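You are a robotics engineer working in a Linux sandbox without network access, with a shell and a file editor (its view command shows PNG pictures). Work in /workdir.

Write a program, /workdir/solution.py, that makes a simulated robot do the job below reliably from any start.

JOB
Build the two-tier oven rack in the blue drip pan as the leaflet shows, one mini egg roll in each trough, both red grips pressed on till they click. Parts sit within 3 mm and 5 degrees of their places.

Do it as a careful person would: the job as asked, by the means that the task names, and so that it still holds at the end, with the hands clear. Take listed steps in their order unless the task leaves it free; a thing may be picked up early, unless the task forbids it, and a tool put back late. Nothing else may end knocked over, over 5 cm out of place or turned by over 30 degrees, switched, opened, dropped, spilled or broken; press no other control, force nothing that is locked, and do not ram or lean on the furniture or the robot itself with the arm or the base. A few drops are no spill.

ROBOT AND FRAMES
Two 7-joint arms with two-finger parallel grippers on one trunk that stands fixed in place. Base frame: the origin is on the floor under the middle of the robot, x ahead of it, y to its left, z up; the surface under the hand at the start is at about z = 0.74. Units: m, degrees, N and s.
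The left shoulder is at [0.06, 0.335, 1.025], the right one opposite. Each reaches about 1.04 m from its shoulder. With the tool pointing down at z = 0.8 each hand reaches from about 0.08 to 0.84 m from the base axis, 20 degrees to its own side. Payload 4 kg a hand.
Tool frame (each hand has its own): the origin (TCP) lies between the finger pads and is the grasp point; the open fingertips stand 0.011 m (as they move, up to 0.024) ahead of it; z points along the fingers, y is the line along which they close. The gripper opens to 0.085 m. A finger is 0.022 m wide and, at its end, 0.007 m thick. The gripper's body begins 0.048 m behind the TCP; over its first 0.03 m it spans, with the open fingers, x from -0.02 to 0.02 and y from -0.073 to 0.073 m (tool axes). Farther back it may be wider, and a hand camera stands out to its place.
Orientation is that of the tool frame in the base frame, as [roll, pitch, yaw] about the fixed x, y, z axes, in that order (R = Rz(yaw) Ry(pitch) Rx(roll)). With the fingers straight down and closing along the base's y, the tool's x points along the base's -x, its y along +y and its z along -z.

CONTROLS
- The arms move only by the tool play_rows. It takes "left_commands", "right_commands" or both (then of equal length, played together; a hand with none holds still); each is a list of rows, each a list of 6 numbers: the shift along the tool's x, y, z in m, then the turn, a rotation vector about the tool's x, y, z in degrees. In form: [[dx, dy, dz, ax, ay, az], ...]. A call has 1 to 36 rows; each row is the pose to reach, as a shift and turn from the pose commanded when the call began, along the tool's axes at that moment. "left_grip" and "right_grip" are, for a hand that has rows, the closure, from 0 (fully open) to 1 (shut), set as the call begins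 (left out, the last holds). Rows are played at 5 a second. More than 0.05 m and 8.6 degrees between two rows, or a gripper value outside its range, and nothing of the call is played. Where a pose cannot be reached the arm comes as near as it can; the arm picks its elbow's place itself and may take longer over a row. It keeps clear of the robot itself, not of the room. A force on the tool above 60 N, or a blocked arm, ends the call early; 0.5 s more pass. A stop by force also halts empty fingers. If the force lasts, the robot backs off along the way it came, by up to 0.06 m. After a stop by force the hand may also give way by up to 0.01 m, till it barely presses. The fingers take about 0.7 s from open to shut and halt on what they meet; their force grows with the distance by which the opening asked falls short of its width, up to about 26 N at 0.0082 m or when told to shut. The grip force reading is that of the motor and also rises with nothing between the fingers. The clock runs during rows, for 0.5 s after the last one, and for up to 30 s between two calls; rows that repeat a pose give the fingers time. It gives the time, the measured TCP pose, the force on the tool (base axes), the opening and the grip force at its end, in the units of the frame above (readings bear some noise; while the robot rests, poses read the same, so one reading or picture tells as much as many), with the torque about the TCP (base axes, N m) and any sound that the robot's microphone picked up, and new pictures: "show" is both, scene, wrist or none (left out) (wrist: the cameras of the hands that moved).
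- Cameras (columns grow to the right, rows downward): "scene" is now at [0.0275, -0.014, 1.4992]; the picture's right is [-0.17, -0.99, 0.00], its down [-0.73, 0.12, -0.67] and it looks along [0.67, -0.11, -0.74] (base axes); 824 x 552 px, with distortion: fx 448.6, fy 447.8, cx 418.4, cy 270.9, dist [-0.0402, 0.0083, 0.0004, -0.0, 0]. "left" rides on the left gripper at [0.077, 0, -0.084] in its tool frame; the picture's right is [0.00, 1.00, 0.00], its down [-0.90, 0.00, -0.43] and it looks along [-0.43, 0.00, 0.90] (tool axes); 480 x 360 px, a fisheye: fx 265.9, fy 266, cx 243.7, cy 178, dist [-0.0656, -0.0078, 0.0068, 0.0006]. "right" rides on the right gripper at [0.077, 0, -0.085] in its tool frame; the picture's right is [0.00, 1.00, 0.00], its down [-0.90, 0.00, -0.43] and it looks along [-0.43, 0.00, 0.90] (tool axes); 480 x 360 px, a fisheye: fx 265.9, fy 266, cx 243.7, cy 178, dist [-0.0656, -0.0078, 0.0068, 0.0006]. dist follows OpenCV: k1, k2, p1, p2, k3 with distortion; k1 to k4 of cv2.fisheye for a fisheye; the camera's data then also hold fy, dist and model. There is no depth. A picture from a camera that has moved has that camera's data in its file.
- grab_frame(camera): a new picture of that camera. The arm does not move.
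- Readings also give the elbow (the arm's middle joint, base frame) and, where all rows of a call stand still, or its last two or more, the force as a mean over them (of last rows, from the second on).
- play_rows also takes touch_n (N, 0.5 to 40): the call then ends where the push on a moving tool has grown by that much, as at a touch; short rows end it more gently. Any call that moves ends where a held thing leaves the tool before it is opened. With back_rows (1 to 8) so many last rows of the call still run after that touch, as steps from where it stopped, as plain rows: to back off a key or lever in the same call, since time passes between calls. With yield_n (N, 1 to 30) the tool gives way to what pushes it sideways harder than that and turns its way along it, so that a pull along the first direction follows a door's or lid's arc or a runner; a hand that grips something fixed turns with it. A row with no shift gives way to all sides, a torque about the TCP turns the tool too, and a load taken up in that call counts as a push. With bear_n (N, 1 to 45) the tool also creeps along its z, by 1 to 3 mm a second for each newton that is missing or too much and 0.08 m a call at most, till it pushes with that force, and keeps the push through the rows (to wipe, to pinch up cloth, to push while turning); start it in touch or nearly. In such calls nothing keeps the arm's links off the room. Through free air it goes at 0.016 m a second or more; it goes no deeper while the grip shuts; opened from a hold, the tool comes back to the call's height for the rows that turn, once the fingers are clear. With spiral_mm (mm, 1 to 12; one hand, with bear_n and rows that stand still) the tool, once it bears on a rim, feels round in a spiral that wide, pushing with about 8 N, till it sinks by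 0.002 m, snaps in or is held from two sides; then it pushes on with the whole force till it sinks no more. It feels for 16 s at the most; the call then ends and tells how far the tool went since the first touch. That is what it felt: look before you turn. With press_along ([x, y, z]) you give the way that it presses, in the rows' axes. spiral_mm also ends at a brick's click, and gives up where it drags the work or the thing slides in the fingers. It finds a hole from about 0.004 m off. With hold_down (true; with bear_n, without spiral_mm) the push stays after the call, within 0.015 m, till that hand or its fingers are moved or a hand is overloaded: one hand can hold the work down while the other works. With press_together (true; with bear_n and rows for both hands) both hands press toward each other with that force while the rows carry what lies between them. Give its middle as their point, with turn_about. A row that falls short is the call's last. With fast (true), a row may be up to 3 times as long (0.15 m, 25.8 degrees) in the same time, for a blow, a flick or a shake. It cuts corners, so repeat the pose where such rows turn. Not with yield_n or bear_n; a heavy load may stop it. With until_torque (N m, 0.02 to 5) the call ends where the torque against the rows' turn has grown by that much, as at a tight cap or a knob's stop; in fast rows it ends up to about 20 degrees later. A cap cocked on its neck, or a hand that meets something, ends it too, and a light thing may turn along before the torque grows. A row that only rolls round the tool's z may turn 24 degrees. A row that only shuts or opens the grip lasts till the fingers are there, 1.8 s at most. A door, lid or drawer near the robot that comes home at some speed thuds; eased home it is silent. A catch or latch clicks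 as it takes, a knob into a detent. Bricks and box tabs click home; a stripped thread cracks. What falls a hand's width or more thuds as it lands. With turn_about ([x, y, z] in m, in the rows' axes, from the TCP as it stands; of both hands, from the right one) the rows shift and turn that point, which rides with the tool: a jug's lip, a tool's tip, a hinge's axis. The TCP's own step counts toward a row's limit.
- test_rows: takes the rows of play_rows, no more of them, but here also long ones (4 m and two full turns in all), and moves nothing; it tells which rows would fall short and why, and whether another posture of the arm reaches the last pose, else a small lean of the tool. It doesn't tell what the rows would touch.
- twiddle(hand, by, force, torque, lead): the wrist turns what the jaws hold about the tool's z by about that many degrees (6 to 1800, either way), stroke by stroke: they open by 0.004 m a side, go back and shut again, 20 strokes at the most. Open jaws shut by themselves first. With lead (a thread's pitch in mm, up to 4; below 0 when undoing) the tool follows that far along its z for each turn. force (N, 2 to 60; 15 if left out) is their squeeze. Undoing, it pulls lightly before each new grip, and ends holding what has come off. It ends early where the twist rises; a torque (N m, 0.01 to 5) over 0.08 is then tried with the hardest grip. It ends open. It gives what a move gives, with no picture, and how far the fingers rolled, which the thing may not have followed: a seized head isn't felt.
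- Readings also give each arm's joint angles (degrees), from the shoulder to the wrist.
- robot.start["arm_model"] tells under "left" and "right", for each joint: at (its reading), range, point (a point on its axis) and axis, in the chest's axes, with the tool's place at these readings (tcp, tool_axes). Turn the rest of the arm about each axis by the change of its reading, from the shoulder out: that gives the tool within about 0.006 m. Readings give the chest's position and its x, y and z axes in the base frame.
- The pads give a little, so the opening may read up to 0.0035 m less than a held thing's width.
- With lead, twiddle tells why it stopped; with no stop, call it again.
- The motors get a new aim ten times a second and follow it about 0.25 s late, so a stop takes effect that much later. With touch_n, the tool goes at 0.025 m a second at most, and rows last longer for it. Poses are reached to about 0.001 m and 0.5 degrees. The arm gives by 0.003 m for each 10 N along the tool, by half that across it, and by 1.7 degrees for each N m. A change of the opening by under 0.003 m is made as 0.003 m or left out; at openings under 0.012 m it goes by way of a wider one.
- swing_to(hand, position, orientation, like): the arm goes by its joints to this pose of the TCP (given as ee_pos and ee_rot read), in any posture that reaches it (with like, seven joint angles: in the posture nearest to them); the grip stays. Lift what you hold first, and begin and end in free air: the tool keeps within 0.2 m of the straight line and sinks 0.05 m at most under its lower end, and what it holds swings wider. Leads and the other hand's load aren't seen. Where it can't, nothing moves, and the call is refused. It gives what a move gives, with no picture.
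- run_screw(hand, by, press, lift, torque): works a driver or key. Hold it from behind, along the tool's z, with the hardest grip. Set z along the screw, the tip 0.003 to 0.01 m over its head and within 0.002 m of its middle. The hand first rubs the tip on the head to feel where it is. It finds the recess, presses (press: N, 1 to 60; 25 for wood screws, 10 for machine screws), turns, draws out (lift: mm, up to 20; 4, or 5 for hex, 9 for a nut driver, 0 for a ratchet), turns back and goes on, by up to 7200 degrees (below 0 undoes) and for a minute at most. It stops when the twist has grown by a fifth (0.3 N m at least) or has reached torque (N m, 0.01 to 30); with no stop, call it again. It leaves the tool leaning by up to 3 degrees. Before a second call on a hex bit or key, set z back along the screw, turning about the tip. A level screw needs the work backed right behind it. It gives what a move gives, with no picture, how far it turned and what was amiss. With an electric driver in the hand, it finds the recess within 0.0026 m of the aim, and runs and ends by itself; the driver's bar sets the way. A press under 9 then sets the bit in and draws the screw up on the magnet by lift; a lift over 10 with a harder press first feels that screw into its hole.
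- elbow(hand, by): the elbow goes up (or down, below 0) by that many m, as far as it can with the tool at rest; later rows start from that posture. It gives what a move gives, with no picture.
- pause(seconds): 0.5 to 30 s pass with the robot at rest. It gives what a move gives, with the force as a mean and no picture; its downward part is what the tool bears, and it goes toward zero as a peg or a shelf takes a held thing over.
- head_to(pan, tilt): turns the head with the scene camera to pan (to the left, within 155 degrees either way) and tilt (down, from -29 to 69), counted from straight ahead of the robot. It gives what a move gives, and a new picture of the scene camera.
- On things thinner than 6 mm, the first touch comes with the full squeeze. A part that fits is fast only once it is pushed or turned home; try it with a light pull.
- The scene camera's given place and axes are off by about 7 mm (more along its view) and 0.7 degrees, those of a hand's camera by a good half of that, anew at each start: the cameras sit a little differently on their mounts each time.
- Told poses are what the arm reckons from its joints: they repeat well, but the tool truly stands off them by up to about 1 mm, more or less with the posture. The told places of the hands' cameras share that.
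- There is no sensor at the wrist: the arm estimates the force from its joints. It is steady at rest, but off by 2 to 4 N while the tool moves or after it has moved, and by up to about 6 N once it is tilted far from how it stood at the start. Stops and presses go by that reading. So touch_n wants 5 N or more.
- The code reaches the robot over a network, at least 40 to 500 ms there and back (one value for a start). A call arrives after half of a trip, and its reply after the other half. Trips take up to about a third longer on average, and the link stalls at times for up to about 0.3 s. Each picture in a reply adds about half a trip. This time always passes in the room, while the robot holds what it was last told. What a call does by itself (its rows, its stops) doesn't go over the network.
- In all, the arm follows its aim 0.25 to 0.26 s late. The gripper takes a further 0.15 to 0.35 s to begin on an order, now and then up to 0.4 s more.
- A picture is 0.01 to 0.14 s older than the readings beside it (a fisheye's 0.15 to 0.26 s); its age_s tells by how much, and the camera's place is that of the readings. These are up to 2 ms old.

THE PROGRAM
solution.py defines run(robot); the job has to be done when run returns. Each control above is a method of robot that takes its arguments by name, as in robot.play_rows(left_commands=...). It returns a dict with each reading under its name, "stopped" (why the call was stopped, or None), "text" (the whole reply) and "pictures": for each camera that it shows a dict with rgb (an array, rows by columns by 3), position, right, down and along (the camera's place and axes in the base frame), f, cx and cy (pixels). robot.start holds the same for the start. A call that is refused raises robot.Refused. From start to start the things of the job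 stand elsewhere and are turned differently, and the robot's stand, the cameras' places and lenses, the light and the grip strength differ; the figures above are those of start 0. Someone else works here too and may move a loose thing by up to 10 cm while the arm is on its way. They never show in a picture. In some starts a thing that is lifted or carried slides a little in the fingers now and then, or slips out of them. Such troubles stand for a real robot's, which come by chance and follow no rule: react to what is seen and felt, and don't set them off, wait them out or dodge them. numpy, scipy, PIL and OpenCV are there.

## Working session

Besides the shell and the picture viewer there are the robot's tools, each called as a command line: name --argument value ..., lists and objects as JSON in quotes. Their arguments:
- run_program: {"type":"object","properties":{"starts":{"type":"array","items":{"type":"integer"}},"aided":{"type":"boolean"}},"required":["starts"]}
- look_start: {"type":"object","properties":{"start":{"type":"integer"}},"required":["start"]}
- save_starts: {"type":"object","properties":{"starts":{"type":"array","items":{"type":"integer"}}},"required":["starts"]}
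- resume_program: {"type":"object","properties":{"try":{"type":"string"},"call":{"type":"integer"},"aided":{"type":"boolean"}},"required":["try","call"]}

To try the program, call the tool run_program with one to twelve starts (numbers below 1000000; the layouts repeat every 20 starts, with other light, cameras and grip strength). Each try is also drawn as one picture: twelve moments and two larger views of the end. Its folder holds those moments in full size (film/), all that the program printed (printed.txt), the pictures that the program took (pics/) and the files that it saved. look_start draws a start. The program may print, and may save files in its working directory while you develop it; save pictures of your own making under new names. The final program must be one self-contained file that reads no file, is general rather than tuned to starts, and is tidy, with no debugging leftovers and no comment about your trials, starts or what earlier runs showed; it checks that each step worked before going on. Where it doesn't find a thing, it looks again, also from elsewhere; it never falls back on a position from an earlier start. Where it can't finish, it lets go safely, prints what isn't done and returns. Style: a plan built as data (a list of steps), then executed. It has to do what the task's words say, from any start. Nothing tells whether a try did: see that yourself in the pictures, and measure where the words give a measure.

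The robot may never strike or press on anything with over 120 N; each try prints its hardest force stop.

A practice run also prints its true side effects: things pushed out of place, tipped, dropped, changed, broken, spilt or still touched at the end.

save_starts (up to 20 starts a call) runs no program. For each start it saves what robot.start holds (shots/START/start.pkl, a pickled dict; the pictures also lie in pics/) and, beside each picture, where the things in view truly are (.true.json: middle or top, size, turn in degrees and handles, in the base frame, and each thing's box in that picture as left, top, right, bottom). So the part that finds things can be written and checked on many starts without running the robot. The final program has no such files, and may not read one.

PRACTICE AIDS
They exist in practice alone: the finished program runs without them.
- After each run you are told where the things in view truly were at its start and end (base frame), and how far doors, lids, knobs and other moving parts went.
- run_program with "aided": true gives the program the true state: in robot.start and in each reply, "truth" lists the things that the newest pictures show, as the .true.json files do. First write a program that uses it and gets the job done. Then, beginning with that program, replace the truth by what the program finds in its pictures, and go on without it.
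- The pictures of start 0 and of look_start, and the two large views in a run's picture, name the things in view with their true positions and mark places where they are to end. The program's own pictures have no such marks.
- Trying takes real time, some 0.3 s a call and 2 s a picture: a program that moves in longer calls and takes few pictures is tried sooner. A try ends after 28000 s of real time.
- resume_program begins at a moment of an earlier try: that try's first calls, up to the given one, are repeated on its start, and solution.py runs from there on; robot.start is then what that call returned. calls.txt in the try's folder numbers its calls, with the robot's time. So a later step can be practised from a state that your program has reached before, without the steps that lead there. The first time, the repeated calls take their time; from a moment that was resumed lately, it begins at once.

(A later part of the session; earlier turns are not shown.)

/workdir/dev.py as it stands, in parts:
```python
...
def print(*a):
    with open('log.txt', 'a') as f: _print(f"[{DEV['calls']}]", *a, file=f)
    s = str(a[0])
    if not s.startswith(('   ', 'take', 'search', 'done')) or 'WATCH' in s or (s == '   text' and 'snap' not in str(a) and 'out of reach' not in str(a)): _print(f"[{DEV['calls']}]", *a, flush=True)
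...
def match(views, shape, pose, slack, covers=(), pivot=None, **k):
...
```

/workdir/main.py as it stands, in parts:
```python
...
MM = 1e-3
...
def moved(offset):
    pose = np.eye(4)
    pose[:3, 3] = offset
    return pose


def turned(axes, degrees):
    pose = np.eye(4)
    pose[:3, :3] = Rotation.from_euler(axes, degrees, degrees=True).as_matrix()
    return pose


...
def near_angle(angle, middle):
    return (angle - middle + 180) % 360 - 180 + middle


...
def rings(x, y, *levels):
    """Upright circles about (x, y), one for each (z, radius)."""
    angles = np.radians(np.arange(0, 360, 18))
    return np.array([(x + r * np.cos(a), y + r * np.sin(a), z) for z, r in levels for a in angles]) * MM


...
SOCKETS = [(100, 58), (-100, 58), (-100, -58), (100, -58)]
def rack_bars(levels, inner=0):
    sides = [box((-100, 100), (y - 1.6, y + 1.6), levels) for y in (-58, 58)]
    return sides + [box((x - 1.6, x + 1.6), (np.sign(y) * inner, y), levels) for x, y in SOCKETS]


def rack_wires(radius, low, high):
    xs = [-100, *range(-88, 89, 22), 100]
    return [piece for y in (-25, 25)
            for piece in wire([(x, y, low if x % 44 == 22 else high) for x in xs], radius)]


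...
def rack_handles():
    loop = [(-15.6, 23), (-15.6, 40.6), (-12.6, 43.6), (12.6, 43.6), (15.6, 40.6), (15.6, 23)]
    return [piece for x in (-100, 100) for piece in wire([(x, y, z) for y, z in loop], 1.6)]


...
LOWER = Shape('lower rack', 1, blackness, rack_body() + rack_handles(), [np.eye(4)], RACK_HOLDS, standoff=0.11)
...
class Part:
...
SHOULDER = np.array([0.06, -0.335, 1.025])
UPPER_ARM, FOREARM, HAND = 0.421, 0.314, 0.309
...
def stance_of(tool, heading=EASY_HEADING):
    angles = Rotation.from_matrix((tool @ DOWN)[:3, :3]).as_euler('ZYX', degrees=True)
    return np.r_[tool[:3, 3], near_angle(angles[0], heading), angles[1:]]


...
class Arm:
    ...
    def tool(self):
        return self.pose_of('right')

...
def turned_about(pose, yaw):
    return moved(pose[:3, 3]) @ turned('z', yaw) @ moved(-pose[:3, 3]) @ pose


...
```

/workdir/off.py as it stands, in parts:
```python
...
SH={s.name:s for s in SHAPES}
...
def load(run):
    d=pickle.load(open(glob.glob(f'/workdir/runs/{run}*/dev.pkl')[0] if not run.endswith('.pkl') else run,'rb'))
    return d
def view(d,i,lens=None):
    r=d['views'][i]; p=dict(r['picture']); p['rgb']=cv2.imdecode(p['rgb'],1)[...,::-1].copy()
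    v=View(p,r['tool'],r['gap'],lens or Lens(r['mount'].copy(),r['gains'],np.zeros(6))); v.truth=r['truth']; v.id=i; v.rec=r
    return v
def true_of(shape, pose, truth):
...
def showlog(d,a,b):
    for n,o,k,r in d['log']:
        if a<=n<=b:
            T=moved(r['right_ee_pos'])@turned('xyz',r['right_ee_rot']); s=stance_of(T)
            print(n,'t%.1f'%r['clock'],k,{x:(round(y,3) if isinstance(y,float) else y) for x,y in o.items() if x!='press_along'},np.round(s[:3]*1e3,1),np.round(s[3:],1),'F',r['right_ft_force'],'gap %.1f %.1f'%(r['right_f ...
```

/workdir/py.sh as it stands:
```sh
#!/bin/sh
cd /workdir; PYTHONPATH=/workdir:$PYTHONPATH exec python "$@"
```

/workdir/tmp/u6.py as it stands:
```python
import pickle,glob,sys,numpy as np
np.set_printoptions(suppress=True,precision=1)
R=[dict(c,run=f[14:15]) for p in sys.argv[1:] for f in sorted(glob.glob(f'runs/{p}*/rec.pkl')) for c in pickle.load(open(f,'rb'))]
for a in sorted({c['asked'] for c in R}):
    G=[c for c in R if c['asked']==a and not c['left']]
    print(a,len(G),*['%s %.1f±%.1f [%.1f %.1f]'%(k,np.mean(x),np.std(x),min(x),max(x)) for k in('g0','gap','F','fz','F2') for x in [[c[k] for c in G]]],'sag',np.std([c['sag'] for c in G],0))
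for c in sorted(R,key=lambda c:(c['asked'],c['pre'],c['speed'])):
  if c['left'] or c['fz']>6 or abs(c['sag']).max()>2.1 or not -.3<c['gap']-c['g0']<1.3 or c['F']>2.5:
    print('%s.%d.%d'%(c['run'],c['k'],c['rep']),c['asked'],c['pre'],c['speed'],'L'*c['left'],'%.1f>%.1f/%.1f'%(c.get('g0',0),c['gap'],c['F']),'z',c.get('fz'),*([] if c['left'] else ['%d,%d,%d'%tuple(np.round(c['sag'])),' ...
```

run_program --starts '[0,1,4,5]' --aided true

```text
start 0: the program crashed; ended at 120 s after 43 calls; force stops 0; side effects: none; picture: runs/025_start0/film.png
truly, at the start (base frame, m): blue drip pan middle [0.626, -0.146, 0.749], turned -76.0 degrees; black lower rack middle [0.457, -0.426, 0.763], turned -94.0 degrees; silver upper rack middle [0.653, -0.443, 0.762], turned -95.0 degrees; rack leg middle [0.479, -0.093, 0.783], turned -99.0 degrees; rack leg middle [0.473, -0.132, 0.783], turned -99.0 degrees; rack leg middle [0.466, -0.172, 0.783], turned -99.0 degrees; rack leg middle [0.459, -0.211, 0.783], turned -99.0 degrees; mini egg roll middle [0.518, 0.224, 0.757], turned 7.0 degrees; mini egg roll middle [0.524, 0.172, 0.757], turned 7.0 degrees; mini egg roll middle [0.53, 0.121, 0.757], turned 7.0 degrees; mini egg roll middle [0.536, 0.069, 0.757], turned 7.0 degrees; mini egg roll middle [0.637, 0.238, 0.757], turned 7.0 degrees; mini egg roll middle [0.643, 0.186, 0.757], turned 7.0 degrees; mini egg roll middle [0.649, 0.134, 0.757], turned 7.0 degrees; mini egg roll middle [0.655, 0.083, 0.757], turned 7.0 degrees; red grip middle [0.39, -0.178, 0.748], turned 45.0 degrees
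truly, at the end (base frame, m): blue drip pan middle [0.626, -0.146, 0.749], turned -76.0 degrees; black lower rack middle [0.457, -0.426, 0.763], turned -94.0 degrees; silver upper rack middle [0.653, -0.443, 0.762], turned -95.0 degrees; rack leg middle [0.479, -0.093, 0.783], turned -99.0 degrees; rack leg middle [0.473, -0.132, 0.783], turned -99.0 degrees; rack leg middle [0.466, -0.172, 0.783], turned -99.0 degrees; rack leg middle [0.459, -0.211, 0.783], turned -99.0 degrees; mini egg roll middle [0.518, 0.224, 0.757], turned 7.0 degrees; mini egg roll middle [0.524, 0.172, 0.757], turned 7.0 degrees; mini egg roll middle [0.53, 0.121, 0.757], turned 7.0 degrees; mini egg roll middle [0.536, 0.069, 0.757], turned 7.0 degrees; mini egg roll middle [0.637, 0.238, 0.757], turned 7.0 degrees; mini egg roll middle [0.643, 0.186, 0.757], turned 7.0 degrees; mini egg roll middle [0.649, 0.134, 0.757], turned 7.0 degrees; mini egg roll middle [0.655, 0.083, 0.757], turned 7.0 degrees; red grip middle [0.39, -0.178, 0.748], turned 45.0 degrees
[43] cpu 16 views 19
Traceback (most recent call last):
  File "solution.py", line 1190, in run
    try: _run(robot)
         ~~~~^^^^^^^
  File "solution.py", line 1207, in _run
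    b.travel(at(-47, tl, l0), .02); v = b.look(); t = truth(v, part.place)
    ~~~~~~~~^^^^^^^^^^^^^^^^^^^^^^
  File "solution.py", line 690, in travel
    self.arm.settle(tool)
    ~~~~~~~~~~~~~~~^^^^^^
  File "solution.py", line 595, in settle
    raise Trouble('the arm did not get there')
<run_path>.Trouble: the arm did not get there

start 1: the program crashed; ended at 677 s after 387 calls; force stops 0; side effects: mini roll5 broken; picture: runs/025_start1/film.png
truly, at the start (base frame, m): blue drip pan middle [0.633, -0.178, 0.749], turned -99.0 degrees; black lower rack middle [0.463, -0.472, 0.763], turned -85.0 degrees; silver upper rack middle [0.702, -0.498, 0.762], turned -1.0 degrees; rack leg middle [0.482, -0.081, 0.783], turned -86.0 degrees; rack leg middle [0.485, -0.121, 0.783], turned -86.0 degrees; rack leg middle [0.487, -0.161, 0.783], turned -86.0 degrees; rack leg middle [0.49, -0.201, 0.783], turned -86.0 degrees; mini egg roll middle [0.446, 0.166, 0.757], turned -1.0 degrees; mini egg roll middle [0.445, 0.114, 0.757], turned -1.0 degrees; mini egg roll middle [0.445, 0.062, 0.757], turned -1.0 degrees; mini egg roll middle [0.444, 0.01, 0.757], turned -1.0 degrees; mini egg roll middle [0.566, 0.164, 0.757], turned -1.0 degrees; mini egg roll middle [0.565, 0.112, 0.757], turned -1.0 degrees; mini egg roll middle [0.565, 0.06, 0.757], turned -1.0 degrees; mini egg roll middle [0.564, 0.008, 0.757], turned -1.0 degrees; red grip middle [0.409, -0.196, 0.748], turned 124.0 degrees
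truly, at the end (base frame, m): blue drip pan middle [0.633, -0.178, 0.749], turned -99.0 degrees; black lower rack middle [0.463, -0.472, 0.763], turned -85.0 degrees; silver upper rack middle [0.702, -0.498, 0.762], turned -1.0 degrees; rack leg middle [0.482, -0.081, 0.783], turned -86.0 degrees; rack leg middle [0.485, -0.121, 0.783], turned -86.0 degrees; rack leg middle [0.487, -0.161, 0.783], turned -86.0 degrees; rack leg middle [0.49, -0.201, 0.783], turned -86.0 degrees; mini egg roll middle [0.446, 0.163, 0.757], turned -3.0 degrees; mini egg roll middle [0.445, 0.114, 0.757], turned -1.0 degrees; mini egg roll middle [0.444, 0.064, 0.757], turned 0.0 degrees; mini egg roll middle [0.444, 0.007, 0.757], turned -2.0 degrees; mini egg roll middle [0.565, 0.165, 0.757], turned -1.0 degrees; mini egg roll middle [0.569, 0.1, 0.756], turned -1.0 degrees; mini egg roll middle [0.563, 0.055, 0.757], turned 0.0 degrees; mini egg roll middle [0.561, -0.007, 0.757], turned -1.0 degrees; red grip middle [0.409, -0.196, 0.748], turned 124.0 degrees
[387] cpu 20 views 88
Traceback (most recent call last):
  File "solution.py", line 1190, in run
    try: _run(robot)
         ~~~~^^^^^^^
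  File "solution.py", line 1207, in _run
    b.travel(at(-47, tl, l0), .02); v = b.look(); t = truth(v, part.place)
    ~~~~~~~~^^^^^^^^^^^^^^^^^^^^^^
  File "solution.py", line 690, in travel
    self.arm.settle(tool)
    ~~~~~~~~~~~~~~~^^^^^^
  File "solution.py", line 595, in settle
    raise Trouble('the arm did not get there')
<run_path>.Trouble: the arm did not get there

start 4: the program crashed; ended at 583 s after 327 calls; force stops 0; side effects: mini roll2 broken; picture: runs/025_start4/film.png
truly, at the start (base frame, m): blue drip pan middle [0.676, -0.161, 0.749], turned -91.0 degrees; black lower rack middle [0.438, -0.49, 0.763], turned 65.0 degrees; silver upper rack middle [0.693, -0.463, 0.762], turned 78.0 degrees; rack leg middle [0.545, -0.019, 0.783], turned -108.0 degrees; rack leg middle [0.533, -0.057, 0.783], turned -108.0 degrees; rack leg middle [0.52, -0.095, 0.783], turned -108.0 degrees; rack leg middle [0.508, -0.133, 0.783], turned -108.0 degrees; mini egg roll middle [0.512, 0.221, 0.757], turned 5.0 degrees; mini egg roll middle [0.517, 0.169, 0.757], turned 5.0 degrees; mini egg roll middle [0.522, 0.118, 0.757], turned 5.0 degrees; mini egg roll middle [0.526, 0.066, 0.757], turned 5.0 degrees; mini egg roll middle [0.632, 0.232, 0.757], turned 5.0 degrees; mini egg roll middle [0.636, 0.18, 0.757], turned 5.0 degrees; mini egg roll middle [0.641, 0.129, 0.757], turned 5.0 degrees; mini egg roll middle [0.646, 0.077, 0.757], turned 5.0 degrees; red grip middle [0.549, -0.217, 0.748], turned -57.0 degrees
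truly, at the end (base frame, m): blue drip pan middle [0.676, -0.161, 0.749], turned -91.0 degrees; black lower rack middle [0.438, -0.49, 0.763], turned 65.0 degrees; silver upper rack middle [0.693, -0.463, 0.762], turned 78.0 degrees; rack leg middle [0.545, -0.019, 0.783], turned -108.0 degrees; rack leg middle [0.533, -0.057, 0.783], turned -108.0 degrees; rack leg middle [0.52, -0.095, 0.783], turned -108.0 degrees; rack leg middle [0.508, -0.133, 0.783], turned -108.0 degrees; mini egg roll middle [0.515, 0.221, 0.757], turned 4.0 degrees; mini egg roll middle [0.518, 0.158, 0.756], turned 5.0 degrees; mini egg roll middle [0.519, 0.123, 0.754], turned 4.0 degrees; mini egg roll middle [0.524, 0.065, 0.757], turned 5.0 degrees; mini egg roll middle [0.632, 0.232, 0.757], turned 5.0 degrees; mini egg roll middle [0.637, 0.18, 0.757], turned 5.0 degrees; mini egg roll middle [0.643, 0.133, 0.757], turned 4.0 degrees; mini egg roll middle [0.647, 0.078, 0.757], turned 2.0 degrees; red grip middle [0.549, -0.217, 0.748], turned -57.0 degrees
[261]    WATCH mini egg roll [0.519, 0.144, 0.756] 5.0 66
[327] cpu 20 views 77
Traceback (most recent call last):
  File "solution.py", line 1190, in run
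    try: _run(robot)
         ~~~~^^^^^^^
  File "solution.py", line 1207, in _run
    b.travel(at(-47, tl, l0), .02); v = b.look(); t = truth(v, part.place)
    ~~~~~~~~^^^^^^^^^^^^^^^^^^^^^^
  File "solution.py", line 690, in travel
    self.arm.settle(tool)
    ~~~~~~~~~~~~~~~^^^^^^
  File "solution.py", line 595, in settle
    raise Trouble('the arm did not get there')
<run_path>.Trouble: the arm did not get there

start 5: the program crashed; ended at 499 s after 288 calls; force stops 0; side effects: mini roll2 broken; picture: runs/025_start5/film.png
truly, at the start (base frame, m): blue drip pan middle [0.653, -0.139, 0.749], turned -86.0 degrees; black lower rack middle [0.446, -0.402, 0.763], turned -95.0 degrees; silver upper rack middle [0.626, -0.39, 0.762], turned -93.0 degrees; rack leg middle [0.522, -0.019, 0.783], turned -119.0 degrees; rack leg middle [0.502, -0.054, 0.783], turned -119.0 degrees; rack leg middle [0.483, -0.089, 0.783], turned -119.0 degrees; rack leg middle [0.463, -0.124, 0.783], turned -119.0 degrees; mini egg roll middle [0.504, 0.233, 0.757], turned 8.0 degrees; mini egg roll middle [0.511, 0.182, 0.757], turned 8.0 degrees; mini egg roll middle [0.518, 0.13, 0.757], turned 8.0 degrees; mini egg roll middle [0.525, 0.079, 0.757], turned 8.0 degrees; mini egg roll middle [0.623, 0.249, 0.757], turned 8.0 degrees; mini egg roll middle [0.63, 0.198, 0.757], turned 8.0 degrees; mini egg roll middle [0.637, 0.146, 0.757], turned 8.0 degrees; mini egg roll middle [0.644, 0.095, 0.757], turned 8.0 degrees; red grip middle [0.365, -0.006, 0.748], turned -172.0 degrees
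truly, at the end (base frame, m): blue drip pan middle [0.653, -0.139, 0.749], turned -86.0 degrees; black lower rack middle [0.446, -0.402, 0.763], turned -95.0 degrees; silver upper rack middle [0.626, -0.39, 0.762], turned -93.0 degrees; rack leg middle [0.522, -0.019, 0.783], turned -119.0 degrees; rack leg middle [0.502, -0.054, 0.783], turned -119.0 degrees; rack leg middle [0.483, -0.089, 0.783], turned -119.0 degrees; rack leg middle [0.463, -0.124, 0.783], turned -119.0 degrees; mini egg roll middle [0.506, 0.228, 0.757], turned 11.0 degrees; mini egg roll middle [0.511, 0.182, 0.757], turned 8.0 degrees; mini egg roll middle [0.519, 0.136, 0.755], turned 8.0 degrees; mini egg roll middle [0.524, 0.08, 0.757], turned 6.0 degrees; mini egg roll middle [0.63, 0.241, 0.757], turned 7.0 degrees; mini egg roll middle [0.63, 0.196, 0.758], turned 8.0 degrees; mini egg roll middle [0.637, 0.153, 0.757], turned 6.0 degrees; mini egg roll middle [0.644, 0.095, 0.757], turned 8.0 degrees; red grip middle [0.365, -0.006, 0.748], turned -172.0 degrees
[288] cpu 20 views 68
Traceback (most recent call last):
  File "solution.py", line 1190, in run
    try: _run(robot)
         ~~~~^^^^^^^
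  File "solution.py", line 1207, in _run
    b.travel(at(-47, tl, l0), .02); v = b.look(); t = truth(v, part.place)
    ~~~~~~~~^^^^^^^^^^^^^^^^^^^^^^
  File "solution.py", line 690, in travel
    self.arm.settle(tool)
    ~~~~~~~~~~~~~~~^^^^^^
  File "solution.py", line 595, in settle
    raise Trouble('the arm did not get there')
<run_path>.Trouble: the arm did not get there
```

```bash
cd /workdir && python tmp/u6.py 025
```

```text
(no output)
```

```bash
cd /workdir && for s in 0 1 4 5; do grep "out of reach" runs/025_start$s/log.txt | tail -2 | cut -c1-200; done; cat > tmp/u7.py <<'EOF'
from off import *
for s in (0,1,4,5):
    d=load(f'025_start{s}'); L=d['log']; print('==',s); showlog(d,L[-4][0],L[-3][0]); print(L[-1][3]['right_joint angles'])
    out=[]
    for i,(n,o,k,r) in enumerate(L):
        if 'right_grip' in o and .69<o['right_grip']<.73 and i+4<len(L):
            g=lambda j:'%.1f/%.1f'%(L[i+j][3]['right_finger_gap']*1e3,L[i+j][3]['right_gripper_force'])
            out.append('%d:%.1f %s>%s>%s'%(n,(1-o['right_grip'])*85.2,g(0)[:4],g(1),g(3)))
    print(' | '.join(out))
EOF
./py.sh tmp/u7.py
```

```text
[42]    text ['right hand out of reach, approached as far as the arm can: row 1 (row 1: joint 4 at its end (1 is at the shoulder); short by 0.013 m and 1.0 degrees)']
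[43]    text ['right hand out of reach, approached as far as the arm can: row 1 (row 1: joint 4 at its end (1 is at the shoulder); short by 0.013 m and 1.0 degrees)']
[386]    text ['right hand out of reach, approached as far as the arm can: row 1 (row 1: joint 4 at its end (1 is at the shoulder); short by 0.004 m and 1.0 degrees)']
[387]    text ['right hand out of reach, approached as far as the arm can: row 1 (row 1: joint 4 at its end (1 is at the shoulder); short by 0.004 m and 1.0 degrees)']
[326]    text ['right hand out of reach, approached as far as the arm can: row 1 (row 1: joint 4 at its end (1 is at the shoulder); short by 0.008 m and 4.0 degrees)']
[327]    text ['right hand out of reach, approached as far as the arm can: row 1 (row 1: joint 4 at its end (1 is at the shoulder); short by 0.008 m and 4.0 degrees)']
[287]    text ['right hand out of reach, approached as far as the arm can: row 1 (row 1: joint 4 at its end (1 is at the shoulder); short by 0.004 m and 3.0 degrees)']
[288]    text ['right hand out of reach, approached as far as the arm can: row 1 (row 1: joint 4 at its end (1 is at the shoulder); short by 0.004 m and 3.0 degrees)']
== 0
40 t116.0 14 {'right_grip': 0.765} [506.5 181.3 997.7] [-173.4    9.8   10.4] F [0.1, -2.9, 0.8] gap 20.4 0.0 
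41 t117.8 6 {} [504.4 213.5 893.8] [-171.9   10.    12.9] F [-1.5, -0.6, 0.5] gap 20.4 0.1 
[57.8, 78.9, -28.5, 3.5, 45.0, 101.8, -49.1]

== 1
384 t674.5 9 {'right_grip': 0.765} [552.1 180.7 826.6] [-178.7    9.7   13.3] F [-1.2, 1.7, -0.8] gap 20.3 0.1 
385 t675.3 2 {} [551.9 179.8 825.8] [-178.6   10.    13.8] F [-0.8, 1.0, -0.9] gap 20.3 0.0 
[53.0, 81.5, 0.3, 2.4, 16.2, 100.8, -50.4]
43:24.9 25.2>25.5/1.2>25.5/0.2 | 53:24.3 24.4>24.7/1.7>24.7/1.0 | 63:24.9 24.4>24.7/1.0>24.7/1.0 | 73:24.3 23.9>25.2/4.3>23.9/1.1 | 83:24.9 25.2>25.2/0.7>25.2/0.5 | 93:24.3 23.9>24.4/1.5>24.7/1.5 | 104:24.9 24.4>24.7/1.2>24.7/1.4 | 114:24.3 24.7>22.9/4.0>24.4/0.0 | 126:24.9 25.2>25.2/0.7>25.2/0.6 | 136:24.3 23.9>24.7/1.8>24.7/1.1 | 146:24.9 24.4>24.7/1.7>24.7/1.3 | 156:24.3 24.7>24.7/1.6>24.7/1.3 | 166:24.9 24.7>25.2/0.7>25.2/0.9 | 176:24.3 23.9>24.4/1.1>24.4/2.0 | 186:24.9 25.2>25.5/0.4>25.5/0.5 | 196:24.3 24.4>24.7/1.5>24.7/1.0 | 206:24.9 24.7>24.7/0.6>25.2/0.7 | 216:24.3 23.9>24.4/1.6>24.4/1.4 | 226:24.9 25.2>25.5/0.9>25.5/0.3 | 236:24.3 24.4>24.7/1.4>24.7/1.1 | 246:24.9 24.7>24.7/0.1>24.7/0.0 | 256:24.3 24.4>24.7/1.2>24.7/1.2 | 266:24.9 24.4>24.7/0.9>24.7/0.7 | 276:24.3 23.9>24.4/1.7>24.4/1.2 | 286:24.9 25.2>25.5/0.8>25.5/1.4 | 296:24.3 24.4>24.7/1.2>24.7/1.8 | 306:24.9 24.7>25.2/1.5>24.7/1.2 | 316:24.3 23.9>24.7/3.0>23.9/0.7 | 326:24.9 25.2>23.7/2.2>23.7/2.1 | 336:24.3 24.4>24.7/1.2>24.7/1.0 | 346:24.9 24.7>24.7/1.3>24.7/1.1 | 356:24.3 23.9>24.4/2.1>24.4/1.5 | 366:24.9 25.2>22.9/3.1>25.5/0.0 | 376:24.3 23.9>24.4/2.5>24.4/1.3
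== 4
324 t580.6 10 {'right_grip': 0.765} [628.5 142.2 824.9] [-174.1    9.8    9.6] F [4.0, 1.6, 1.7] gap 20.3 0.1 
325 t581.5 2 {} [628.6 141.2 824.4] [-174.    10.1   10.3] F [3.3, 2.7, 2.0] gap 20.3 0.0 
[45.6, 82.0, -22.4, 1.7, 37.4, 95.5, -39.6]
42:24.9 25.2>25.2/1.3>25.2/0.9 | 52:24.3 23.9>24.7/2.3>24.7/1.3 | 62:24.9 24.4>24.7/1.0>25.2/1.5 | 72:24.3 23.9>24.4/1.0>24.4/1.1 | 82:24.9 25.2>26.5/1.2>24.7/0.5 | 92:24.3 23.7>24.4/1.5>24.4/1.3 | 102:24.9 25.2>24.4/1.9>24.4/1.3 | 112:24.3 24.4>24.7/1.2>24.7/1.8 | 122:24.9 24.4>24.7/1.6>25.2/1.2 | 132:24.3 23.9>24.4/1.2>24.4/0.5 | 142:24.9 25.2>23.1/3.2>26.0/0.1 | 152:24.3 24.4>24.7/1.0>24.7/1.2 | 162:24.9 24.7>25.2/1.0>25.2/0.8 | 172:24.3 23.9>24.4/1.5>24.4/1.6 | 182:24.9 25.2>24.4/1.2>24.4/0.5 | 192:24.3 24.4>24.7/1.8>24.7/1.0 | 202:24.9 24.7>25.2/1.2>25.2/1.0 | 212:24.3 23.9>24.4/1.5>24.7/1.6 | 222:24.9 24.4>24.7/1.5>25.2/0.8 | 232:24.3 23.9>24.4/1.0>24.4/1.0 | 242:24.9 25.2>24.7/0.1>25.2/0.2 | 252:24.3 23.9>24.4/0.5>24.4/0.5 | 264:24.9 25.2>25.5/1.1>25.2/0.0 | 274:24.3 24.7>22.1/0.1>24.4/0.1 | 286:24.9 25.2>23.9/2.3>23.9/2.1 | 296:24.3 24.4>24.7/1.7>24.7/0.6 | 306:24.9 24.4>25.2/0.9>25.2/0.8 | 316:24.3 23.9>24.7/2.0>24.7/1.1
== 5
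285 t496.7 8 {'right_grip': 0.765} [623.9 158.5 825.9] [-172.3   10.1    8. ] F [1.8, -1.8, 0.6] gap 19.4 0.0 
286 t497.5 2 {} [623.6 158.7 825.9] [-172.2   10.3    8.4] F [0.7, -0.2, 1.0] gap 19.4 0.0 
[46.8, 80.9, 15.7, 2.3, -2.0, 94.2, -37.8]
43:24.9 25.2>24.5/1.1>24.5/1.2 | 53:24.3 24.5>24.8/1.0>24.8/1.0 | 63:24.9 24.8>25.2/0.9>25.2/0.9 | 73:24.3 24.1>24.8/1.2>24.8/1.4 | 83:24.9 24.5>25.2/0.6>25.2/0.7 | 93:24.3 24.1>24.8/2.4>24.5/2.0 | 103:24.9 24.5>24.8/1.7>24.8/0.9 | 113:24.3 24.1>24.5/1.8>24.5/1.6 | 123:24.9 25.2>24.5/1.9>24.5/1.9 | 133:24.3 24.5>24.8/1.3>24.8/1.0 | 143:24.9 24.8>25.2/1.4>24.8/0.0 | 154:24.3 24.1>24.5/1.7>24.5/1.5 | 164:24.9 24.5>24.8/1.3>25.2/0.9 | 175:24.3 23.8>24.5/2.0>24.5/1.7 | 185:24.9 25.2>25.9/3.2>24.5/0.0 | 197:24.9 25.2>24.1/2.4>24.1/2.0 | 207:24.3 24.5>23.8/2.3>24.1/2.5 | 217:24.9 24.5>24.8/1.1>24.8/0.9 | 227:24.3 23.8>24.5/1.5>24.5/1.3 | 237:24.9 25.2>25.6/0.2>25.6/0.5 | 247:24.3 24.5>24.8/1.0>24.8/1.5 | 257:24.9 24.8>25.2/0.5>25.2/1.0 | 267:24.3 24.1>24.5/2.2>24.8/1.3 | 277:24.9 24.5>24.8/0.9>24.8/1.1
```

```bash
cd /workdir && grep -n "" runs/021_start4/log.txt | sed -n '/done: upper rack/,/251\] *load/p' | cut -d: -f2- | cut -c1-170 | grep -v WATCH | tail -22; cat > tmp/u2.py <<'EOF'
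from off import *
d=load('021_start4'); showlog(d,243,251); print([r['right_joint angles'] for n,o,k,r in d['log'] if 243<=n<=251])
d=load('021_start0'); showlog(d,242,259)
for i in (243,246,259): print(i,[t['centre'] for t in d['views'][i]['truth'] if 'pan' in t['name']])
EOF
./py.sh tmp/u2.py
```

```text
[215] take red grip cost 3.3 [   0.46   -0.5     0.77 -145.82   45.      0.  ] -> [   0.49   -0.48    0.77 -150.    -45.     -0.  ]
[217]    fit red grip  1.00/1 moved 0.4 0.1 -
[221]    took gap 42.4 F 30.2 [-73.6, 49.5, -29.7, 121.9, 113.9, -25.2, -28.5]
[224]    lowered short -0.1 [1.8, 0.6, 3.7] [20.2, 76.8, 57.8, 66.4, 157.5, -89.0, -121.8]
[226] take red grip cost 0.0 [  0.48  -0.49   0.77 -60.     0.     0.  ] -> [   0.67   -0.26    0.88 -181.09   -0.      0.  ]
[228]    fit red grip  1.00/1 moved 0.3 0.1 -
[232]    took gap 15.1 F 31.2 [-0.9, 38.9, 29.3, 105.7, 153.2, -42.6, -15.1]
[234]    load red grip - gap 15.1 F 30.9
[234]    fit red grip held 0.97/1 moved 0.7 1.2 -
[234]    fit upper rack  0.88/1 moved 0.3 0.2 (-0.4 0.4 0.0|0.1 t0)
[236]    lowered short 0.7 [2.0, 0.6, 1.9] [29.7, 58.5, 58.4, 62.4, 132.3, -80.3, -160.6]
[237]    text ['heard: snap']
[241]    fit upper rack  0.90/1 moved 0.8 0.1 (0.1 -0.2 0.0|0.2 t0)
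[241]    fit red grip  0.98/1 moved 1.2 0.0 -
[241] done: red grip on to the tab at 100 mm
[241] take egg roll cost 6.2 [   0.65    0.07    0.78 -176.18    4.85  -14.05] -> [   0.68   -0.1     0.86 -182.02    4.85  -14.05]
[242]    text ['right hand out of reach, approached as far as the arm can: row 10 (row 10: joint 7 at its end (1 is at the shoulder); short by 0.006 m and 0.0 degrees)']
[244]    fit egg roll  1.00/1 moved 0.8 0.1 (0.3 -0.4 -0.0|-0.0 t0)
[248]    took gap 25.5 F 1.5 [54.4, 80.2, 88.8, 55.4, 84.0, -91.0, -175.2]
[249]    text ['right hand out of reach, approached as far as the arm can: row 1 (row 1: joint 7 at its end (1 is at the shoulder); short by 0.019 m and 0.0 degrees)']
[250]    text ['heard: pop']
[251]    load egg roll (0.1 -0.4 3.4|0.1 t10) gap 25.2 F 0.2
243 t519.3 4 {} [642.5  59.4 829.5] [-176.3    4.8  -14.4] F [0.6, -0.5, 1.7] gap 35.9 0.0 
244 t520.9 1 {'show': 'wrist'} [642.7  60.  829.2] [-176.3    4.8  -14.4] F [0.8, -0.9, 1.6] gap 35.9 0.0 
245 t522.0 2 {} [643.   62.7 814.9] [-176.3    4.8  -14.4] F [-0.9, 1.8, 0.9] gap 35.9 0.0 
246 t524.4 9 {'touch_n': 9} [645.1  73.1 776. ] [-176.3    4.8  -14.4] F [0.2, 0.9, 1.5] gap 35.9 0.0 
247 t525.6 1 {'right_grip': 0.7} [645.2  73.1 776.3] [-176.3    4.8  -14.4] F [0.1, 1.1, 1.9] gap 25.5 0.3 
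248 t527.7 7 {} [645.8  73.3 810.5] [-176.3    4.8  -14.4] F [-2.3, 2.5, 0.8] gap 25.5 1.5 
249 t528.6 12 {} [644.4  74.8 827.3] [-175.8    4.9  -14.4] F [1.8, 3.3, -1.1] gap 25.5 0.4 
250 t530.6 7 {} [ 675.5 -100.1  920.7] [-182.1    5.1  -14.3] F [0.7, 3.7, 0.9] gap 25.2 0.1 
251 t531.4 1 {'show': 'wrist'} [ 675.6 -100.1  920.3] [-182.1    5.1  -14.2] F [0.8, 3.9, 1.0] gap 25.2 0.2 
[[54.6, 78.6, 90.0, 57.7, 84.7, -93.0, -173.2], [54.5, 78.7, 90.0, 57.5, 84.7, -93.0, -173.4], [54.7, 79.7, 89.2, 57.7, 84.2, -91.7, -173.2], [54.8, 82.7, 87.1, 56.8, 82.9, -88.3, -173.7], [54.8, 82.6, 87.1, 56.8, 82.9, -88.3, -173.7], [54.4, 80.2, 88.8, 55.4, 84.0, -91.0, -175.2], [54.1, 76.9, 84.8, 54.7, 88.9, -89.6, -175.2], [43.3, 67.5, 87.6, 62.3, 95.9, -97.7, -163.5], [43.3, 67.5, 87.7, 62.3, 95.9, -97.6, -163.5]]
242 t554.2 14 {} [ 391.4 -177.7  827. ] [-134.9  -20.1   -0.1] F [-0.5, -1.7, 2.7] gap 22.0 0.0 
243 t555.2 1 {'show': 'wrist'} [ 391.6 -177.5  827.3] [-134.9  -20.    -0. ] F [-0.5, -1.9, 3.0] gap 22.0 0.1 
244 t563.0 31 {'right_grip': 0.343} [ 422.7 -145.7  826.6] [-298.2   34.3    0. ] F [0.1, -0.1, 0.1] gap 56.0 0.0 
245 t565.1 6 {'right_grip': 0.343} [ 425.1 -143.6  808.7] [-314.9   39.8    0.1] F [-0.7, -0.9, 2.1] gap 56.0 0.0 
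246 t566.1 1 {'show': 'wrist'} [ 425.2 -143.6  808.9] [-314.8   39.8    0.1] F [-0.7, -1.0, 2.0] gap 56.0 0.0 
247 t567.5 2 {} [ 418.3 -149.5  796.3] [-315.6   40.2   -0.3] F [-1.1, 0.0, -0.1] gap 56.0 0.0 
248 t570.1 9 {'touch_n': 9} [ 400.1 -168.   765.5] [-315.6   40.2   -0.3] F [0.0, -0.6, 2.1] gap 56.0 0.1 
249 t572.0 1 {'right_grip': 1.0} [ 400.6 -167.9  765.9] [-315.6   40.2   -0.3] F [0.0, 0.3, 1.2] gap 42.4 25.6 
250 t574.1 7 {} [ 400.4 -167.9  800.5] [-315.6   40.2   -0.3] F [-2.1, -1.0, -2.4] gap 42.4 25.4 
251 t582.1 35 {} [ 478.4 -369.   844.9] [-155.   -34.    -0.2] F [-2.2, 1.5, 0.3] gap 42.4 25.9 
252 t585.1 11 {} [ 495.7 -413.8  799.3] [-120.1  -50.1   -0.1] F [-1.2, -1.4, 0.9] gap 42.4 26.0 
253 t586.3 2 {} [ 495.2 -413.9  781.4] [-120.1  -50.1   -0.1] F [-1.8, -1.8, 1.7] gap 42.4 25.8 
254 t588.9 9 {'touch_n': 6} [ 495.3 -414.   769.1] [-120.3  -50.3    0. ] F [-1.6, 0.9, 6.6] gap 42.4 25.7 
255 t590.7 1 {'right_grip': 0.343} [ 495.3 -414.1  769.2] [-120.2  -50.1   -0. ] F [-0.8, 0.5, 2.3] gap 56.0 0.1 
256 t592.1 3 {} [ 516.1 -377.8  801.7] [-120.  -50.    0.] F [0.5, -3.2, 0.2] gap 56.0 0.1 
257 t593.3 2 {} [ 517.  -377.8  804.5] [-120.   -50.1   -0.2] F [-1.1, -3.5, -1.4] gap 56.0 0.0 
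258 t599.7 27 {'right_grip': 0.648} [ 486.2 -429.1  827.5] [-29.9   0.    0. ] F [0.2, -2.0, 0.1] gap 30.0 0.0 
259 t600.6 1 {'show': 'wrist'} [ 486.3 -429.   827.4] [-29.9   0.    0. ] F [0.2, -2.0, 0.1] gap 30.0 0.0 
243 [[0.626, -0.146, 0.749]]
246 [[0.626, -0.146, 0.749]]
259 [[0.634, -0.131, 0.749]]
```

```bash
cd /workdir && cat > tmp/u8.py <<'EOF'
from off import *
def model(tool):
    arm = tool[:3, 3] - HAND * tool[:3, 2] - SHOULDER
    span = norm(arm); arm = arm / span
    along = min((span ** 2 + FOREARM ** 2 - UPPER_ARM ** 2) / (2 * span * FOREARM), 1)
    side = np.cross(Z, arm) / np.hypot(*arm[:2])
    forearm = along * arm - np.sqrt(1 - along ** 2) * np.cross(arm, side)
    axis = np.cross(forearm, tool[:3, 2])
    j5 = np.degrees(np.arctan2(axis @ np.cross(forearm, side), axis @ side))
    j6 = np.degrees(np.arccos(forearm @ tool[:3, 2]))
    j7 = np.degrees(np.arctan2(axis @ tool[:3, 0], axis @ tool[:3, 1]))
    return span, j5, j6, j7
rows=[]
for r in ('021_start0','021_start2','021_start3','021_start4','016_start1','025_start1'):
    for n,o,k,x in load(r)['log']:
        T=moved(x['right_ee_pos'])@turned('xyz',x['right_ee_rot'])
        if x['right_joint angles'][5]>0 and not(r[-1]=='4' and n>213): rows.append([*model(T),*x['right_joint angles'][2:],x['right_elbow'][2],*stance_of(T)])
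A=np.array(rows); i=np.random.default_rng(0).choice(len(A),14); 
np.set_printoptions(precision=2); print(A[i])
for k in (0,1,2): print(k,A[:,k].min(),A[:,k].max())
print(A[np.argsort(A[:,0])[-3:]]); print(A[np.argsort(abs(A[:,1]))[-30::5]]); print(A[np.argsort(A[:,9])[:30:8]])
for c in (-90,90,180,0):
  for s in (1,-1): print(c,s,np.percentile(abs(near_angle(s*A[:,3]+c-A[:,8],0)),[50,90,100]))
EOF
./py.sh tmp/u8.py
```

```text
[[   0.71   -4.95   87.89 -134.63  -22.1    29.     25.3    88.2   -50.9     1.17    0.57    0.12    0.83 -180.7     0.1     6.9 ]
 [   0.59    8.41   50.43 -163.27  -22.3    74.1    15.     51.2   -32.2     1.27    0.63   -0.16    0.79 -188.1     0.3    -7.1 ]
 [   0.68   -4.58   55.81 -138.82  -30.5    47.     36.7    59.4   -54.8     1.21    0.62    0.17    0.83 -176.4    14.7    -7.2 ]
 [   0.5   -21.67   70.37  166.03  -22.8    95.     36.8    78.6    -0.2     1.24    0.34   -0.5     0.76 -162.5   -45.      0.2 ]
 [   0.46    0.22   52.78 -167.43  -43.1   103.1    23.5    56.6   -34.6     1.39    0.47   -0.24    0.91 -180.2     0.1    -0.2 ]
 [   0.51   13.72   26.56  172.12  -50.7    91.7    59.4    40.8   -48.1     1.25    0.62   -0.13    0.79 -167.6    15.1    -7.3 ]
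 [   0.67    0.18   73.21   54.62  -71.8    48.4    64.3    89.1    99.7     1.16    0.71   -0.23    0.86  -45.6     0.      0.3 ]
 [   0.59    9.65   70.05  112.57  -69.9    74.3    37.9    78.3    33.5     1.32    0.53   -0.06    1.    -90.     10.1     0.1 ]
 [   0.42   19.27   31.5    81.66  -62.5   111.5    55.1    47.2    31.2     1.27    0.46   -0.22    0.79  -90.     10.     -0.2 ]
 [   0.54   -6.23   50.63 -130.12  -23.7    85.5    28.6    54.6   -66.5     1.29    0.44    0.01    0.77 -180.7     0.      6.9 ]
 [   0.68   -4.27   76.83 -123.07  -16.1    47.9    18.6    77.4   -63.3     1.22    0.45    0.17    0.81 -180.9     0.2     7.1 ]
 [   0.5    22.89   30.74 -158.71  -29.2    95.4    21.     30.1   -57.1     1.3     0.44    0.06    0.77 -180.5     0.    -15.1 ]
 [   0.66    0.03   74.16  106.43  -51.5    51.4    44.1    82.3    53.      1.23    0.68   -0.16    0.88  -90.8    -0.     -0.1 ]
 [   0.6    11.05   62.42   92.78  -40.9    70.9    23.6    64.7    64.5     1.29    0.63   -0.2     0.88  -90.1     9.9     0.2 ]]
0 0.31899787827290016 0.7389235479687565
1 -72.97761566592833 61.19266827683904
2 18.9190795903396 108.87436824749639
[[   0.74  -16.61  102.11 -129.74    0.3     2.2    16.2   100.9   -50.3     1.09    0.55    0.18    0.83 -178.6     9.9    13.9 ]
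 [   0.74  -16.63  101.98 -129.74   -0.6     2.2    17.1   100.8   -50.3     1.09    0.55    0.18    0.83 -178.6    10.     13.8 ]
 [   0.74  -16.09  101.88 -129.82   -0.9     2.2    17.    100.7   -50.1     1.09    0.55    0.18    0.83 -178.7     9.7    13.3 ]]
[[   0.4    41.31   56.07   15.12  -68.4   112.9    34.3    51.9    88.2     1.13    0.31   -0.52    0.78 -119.6    44.8     0.  ]
 [   0.36   51.79   39.79   44.29  -73.9   121.8    45.2    35.6    40.9     1.26    0.41   -0.47    0.84 -134.9    30.2    -0.1 ]
 [   0.48  -58.07   55.04  -36.33   17.7   101.3    45.7    45.3  -134.2     1.29    0.54   -0.2     0.8  -237.1    44.6    -0.1 ]
 [   0.48  -60.39   53.12  -32.24   18.    100.9    46.7    42.4  -137.7     1.26    0.54   -0.2     0.77 -237.1    44.6    -0.1 ]
 [   0.38  -61.43   50.57  -19.11   -2.3   120.8    63.3    51.6  -161.7     1.33    0.43   -0.43    0.8  -267.     44.8     0.1 ]
 [   0.33  -71.31   46.21   -6.93   36.1   129.6    47.3    22.2  -148.2     1.28    0.38   -0.47    0.78 -269.9    44.8     0.2 ]]
[[  0.51  24.66  74.76  14.53 -68.7   92.    32.3   79.1  108.8    1.08   0.32  -0.52   0.77 -89.9   50.3   -0.  ]
 [  0.5   24.31  76.9   15.86 -70.7   92.7   30.6   80.5  107.3    1.1    0.32  -0.52   0.8  -90.    50.    -0.2 ]
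 [  0.37   5.39  32.64  29.72 -93.4  119.8   71.7   84.6   73.     1.13   0.36  -0.5    0.81 -65.5    5.     0.1 ]
 [  0.69  -8.76 105.54 167.49 -36.1   43.3   36.2  109.9   -1.6    1.14   0.22   0.13   0.8  -90.5  -40.1   -0.  ]]
-90 1 [140.23 174.02 179.91]
-90 -1 [110.25 136.64 179.44]
90 1 [ 39.77 146.29 179.92]
90 -1 [ 69.75  99.01 119.75]
180 1 [ 91.04 145.95 179.38]
180 -1 [21.28 46.64 94.87]
0 1 [ 88.96 153.72 179.99]
0 -1 [158.72 173.03 179.96]
```

```bash
cd /workdir && cat > tmp/v1.py <<'EOF'
from off import *
from dataclasses import replace
def annulus(x,y,z,r0,r1,n=9):
    out=[]
    for k in range(n):
        a=np.radians(360/n*(k+np.array([0,.5,1])))
        out.append(np.array([(x+r*np.cos(t),y+r*np.sin(t),z) for r in (r0,r1) for t in a])*MM)
    return out
tops=lambda r0:[p for x,y in SOCKETS for p in (annulus(x,y,25.3,r0,8.7) if r0 else [rings(x,y,(25.3,8.7))])]+rack_bars((23,))
hand=rack_handles(); wires=rack_wires(1.4,6.8,22.3)
rb=lambda r,g,b: 2*r-b
V={'cur':LOWER,
 'rb':replace(LOWER,faces=tops(0),shade=rb),
 'rb+h':replace(LOWER,faces=tops(4.4),shade=rb),
 'abs':replace(LOWER,faces=tops(0),shade=lambda r,g,b:r-b,contrast=1),
 'abs+h':replace(LOWER,faces=tops(4.4),shade=lambda r,g,b:r-b,contrast=1),
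 'abs+h+w':replace(LOWER,faces=tops(4.4)+hand+wires,shade=lambda r,g,b:r-b,contrast=1),
 'abs2+h+w':replace(LOWER,faces=tops(4.4)+hand+wires,shade=lambda r,g,b:-abs(r-b),contrast=1.5),
}
if __name__=='__main__':
  res={k:[] for k in V}
  for run in ('016_start1','021_start0','021_start2','021_start3','021_start4'):
    d=load(run); R={k:[] for k in V}
    for c in d['cases']:
        if c['shape']=='lower rack' and len(c['views'])==1 and c['pose'][2,3]>.742 and c['pivot'] is None:
            v=view(d,c['views'][0]); covers=[Part(SH[n],p) for n,p in c['covers']]
            rng=np.random.default_rng(v.id)
            p0=turned_about(moved([*rng.normal(0,.0012,2),0])@c['pose'],rng.normal(0,.4))
            for k,s in V.items():
                m=match([v],s,p0,c['slack'],covers); e=true_of(LOWER,m.pose,v.truth)
                if e: R[k].append([m.share,*e[0][:2],e[1]])
    for k in V:
        A=np.array(R[k]); A[:,1:]-=np.median(A[:,1:],0); res[k].append(A)
  for k in V:
    A=np.vstack(res[k]); e=norm(A[:,1:3],axis=1)
    print('%-9s'%k,len(A),'share',np.percentile(A[:,0],[0,10,50]),'err',np.percentile(e,[50,90,100]),'yaw',np.percentile(abs(A[:,3]),[50,90,100]))
EOF
./py.sh tmp/v1.py
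```

```text
cur       95 share [0.33 0.48 0.69] err [0.36 1.37 5.58] yaw [0.08 0.22 0.77]
rb        95 share [0.66 0.75 0.84] err [0.35 0.98 4.65] yaw [0.05 0.18 0.68]
rb+h      95 share [0.59 0.7  0.78] err [0.36 1.01 4.47] yaw [0.05 0.15 0.32]
abs       95 share [0.68 0.79 0.91] err [0.35 1.81 4.96] yaw [0.07 0.19 1.34]
abs+h     95 share [0.64 0.75 0.88] err [0.35 1.78 4.89] yaw [0.05 0.19 1.32]
abs+h+w   95 share [0.58 0.79 0.89] err [0.34 1.06 3.71] yaw [0.06 0.17 1.28]
abs2+h+w  95 share [0.65 0.84 0.91] err [0.36 1.01 3.76] yaw [0.06 0.16 1.28]
```

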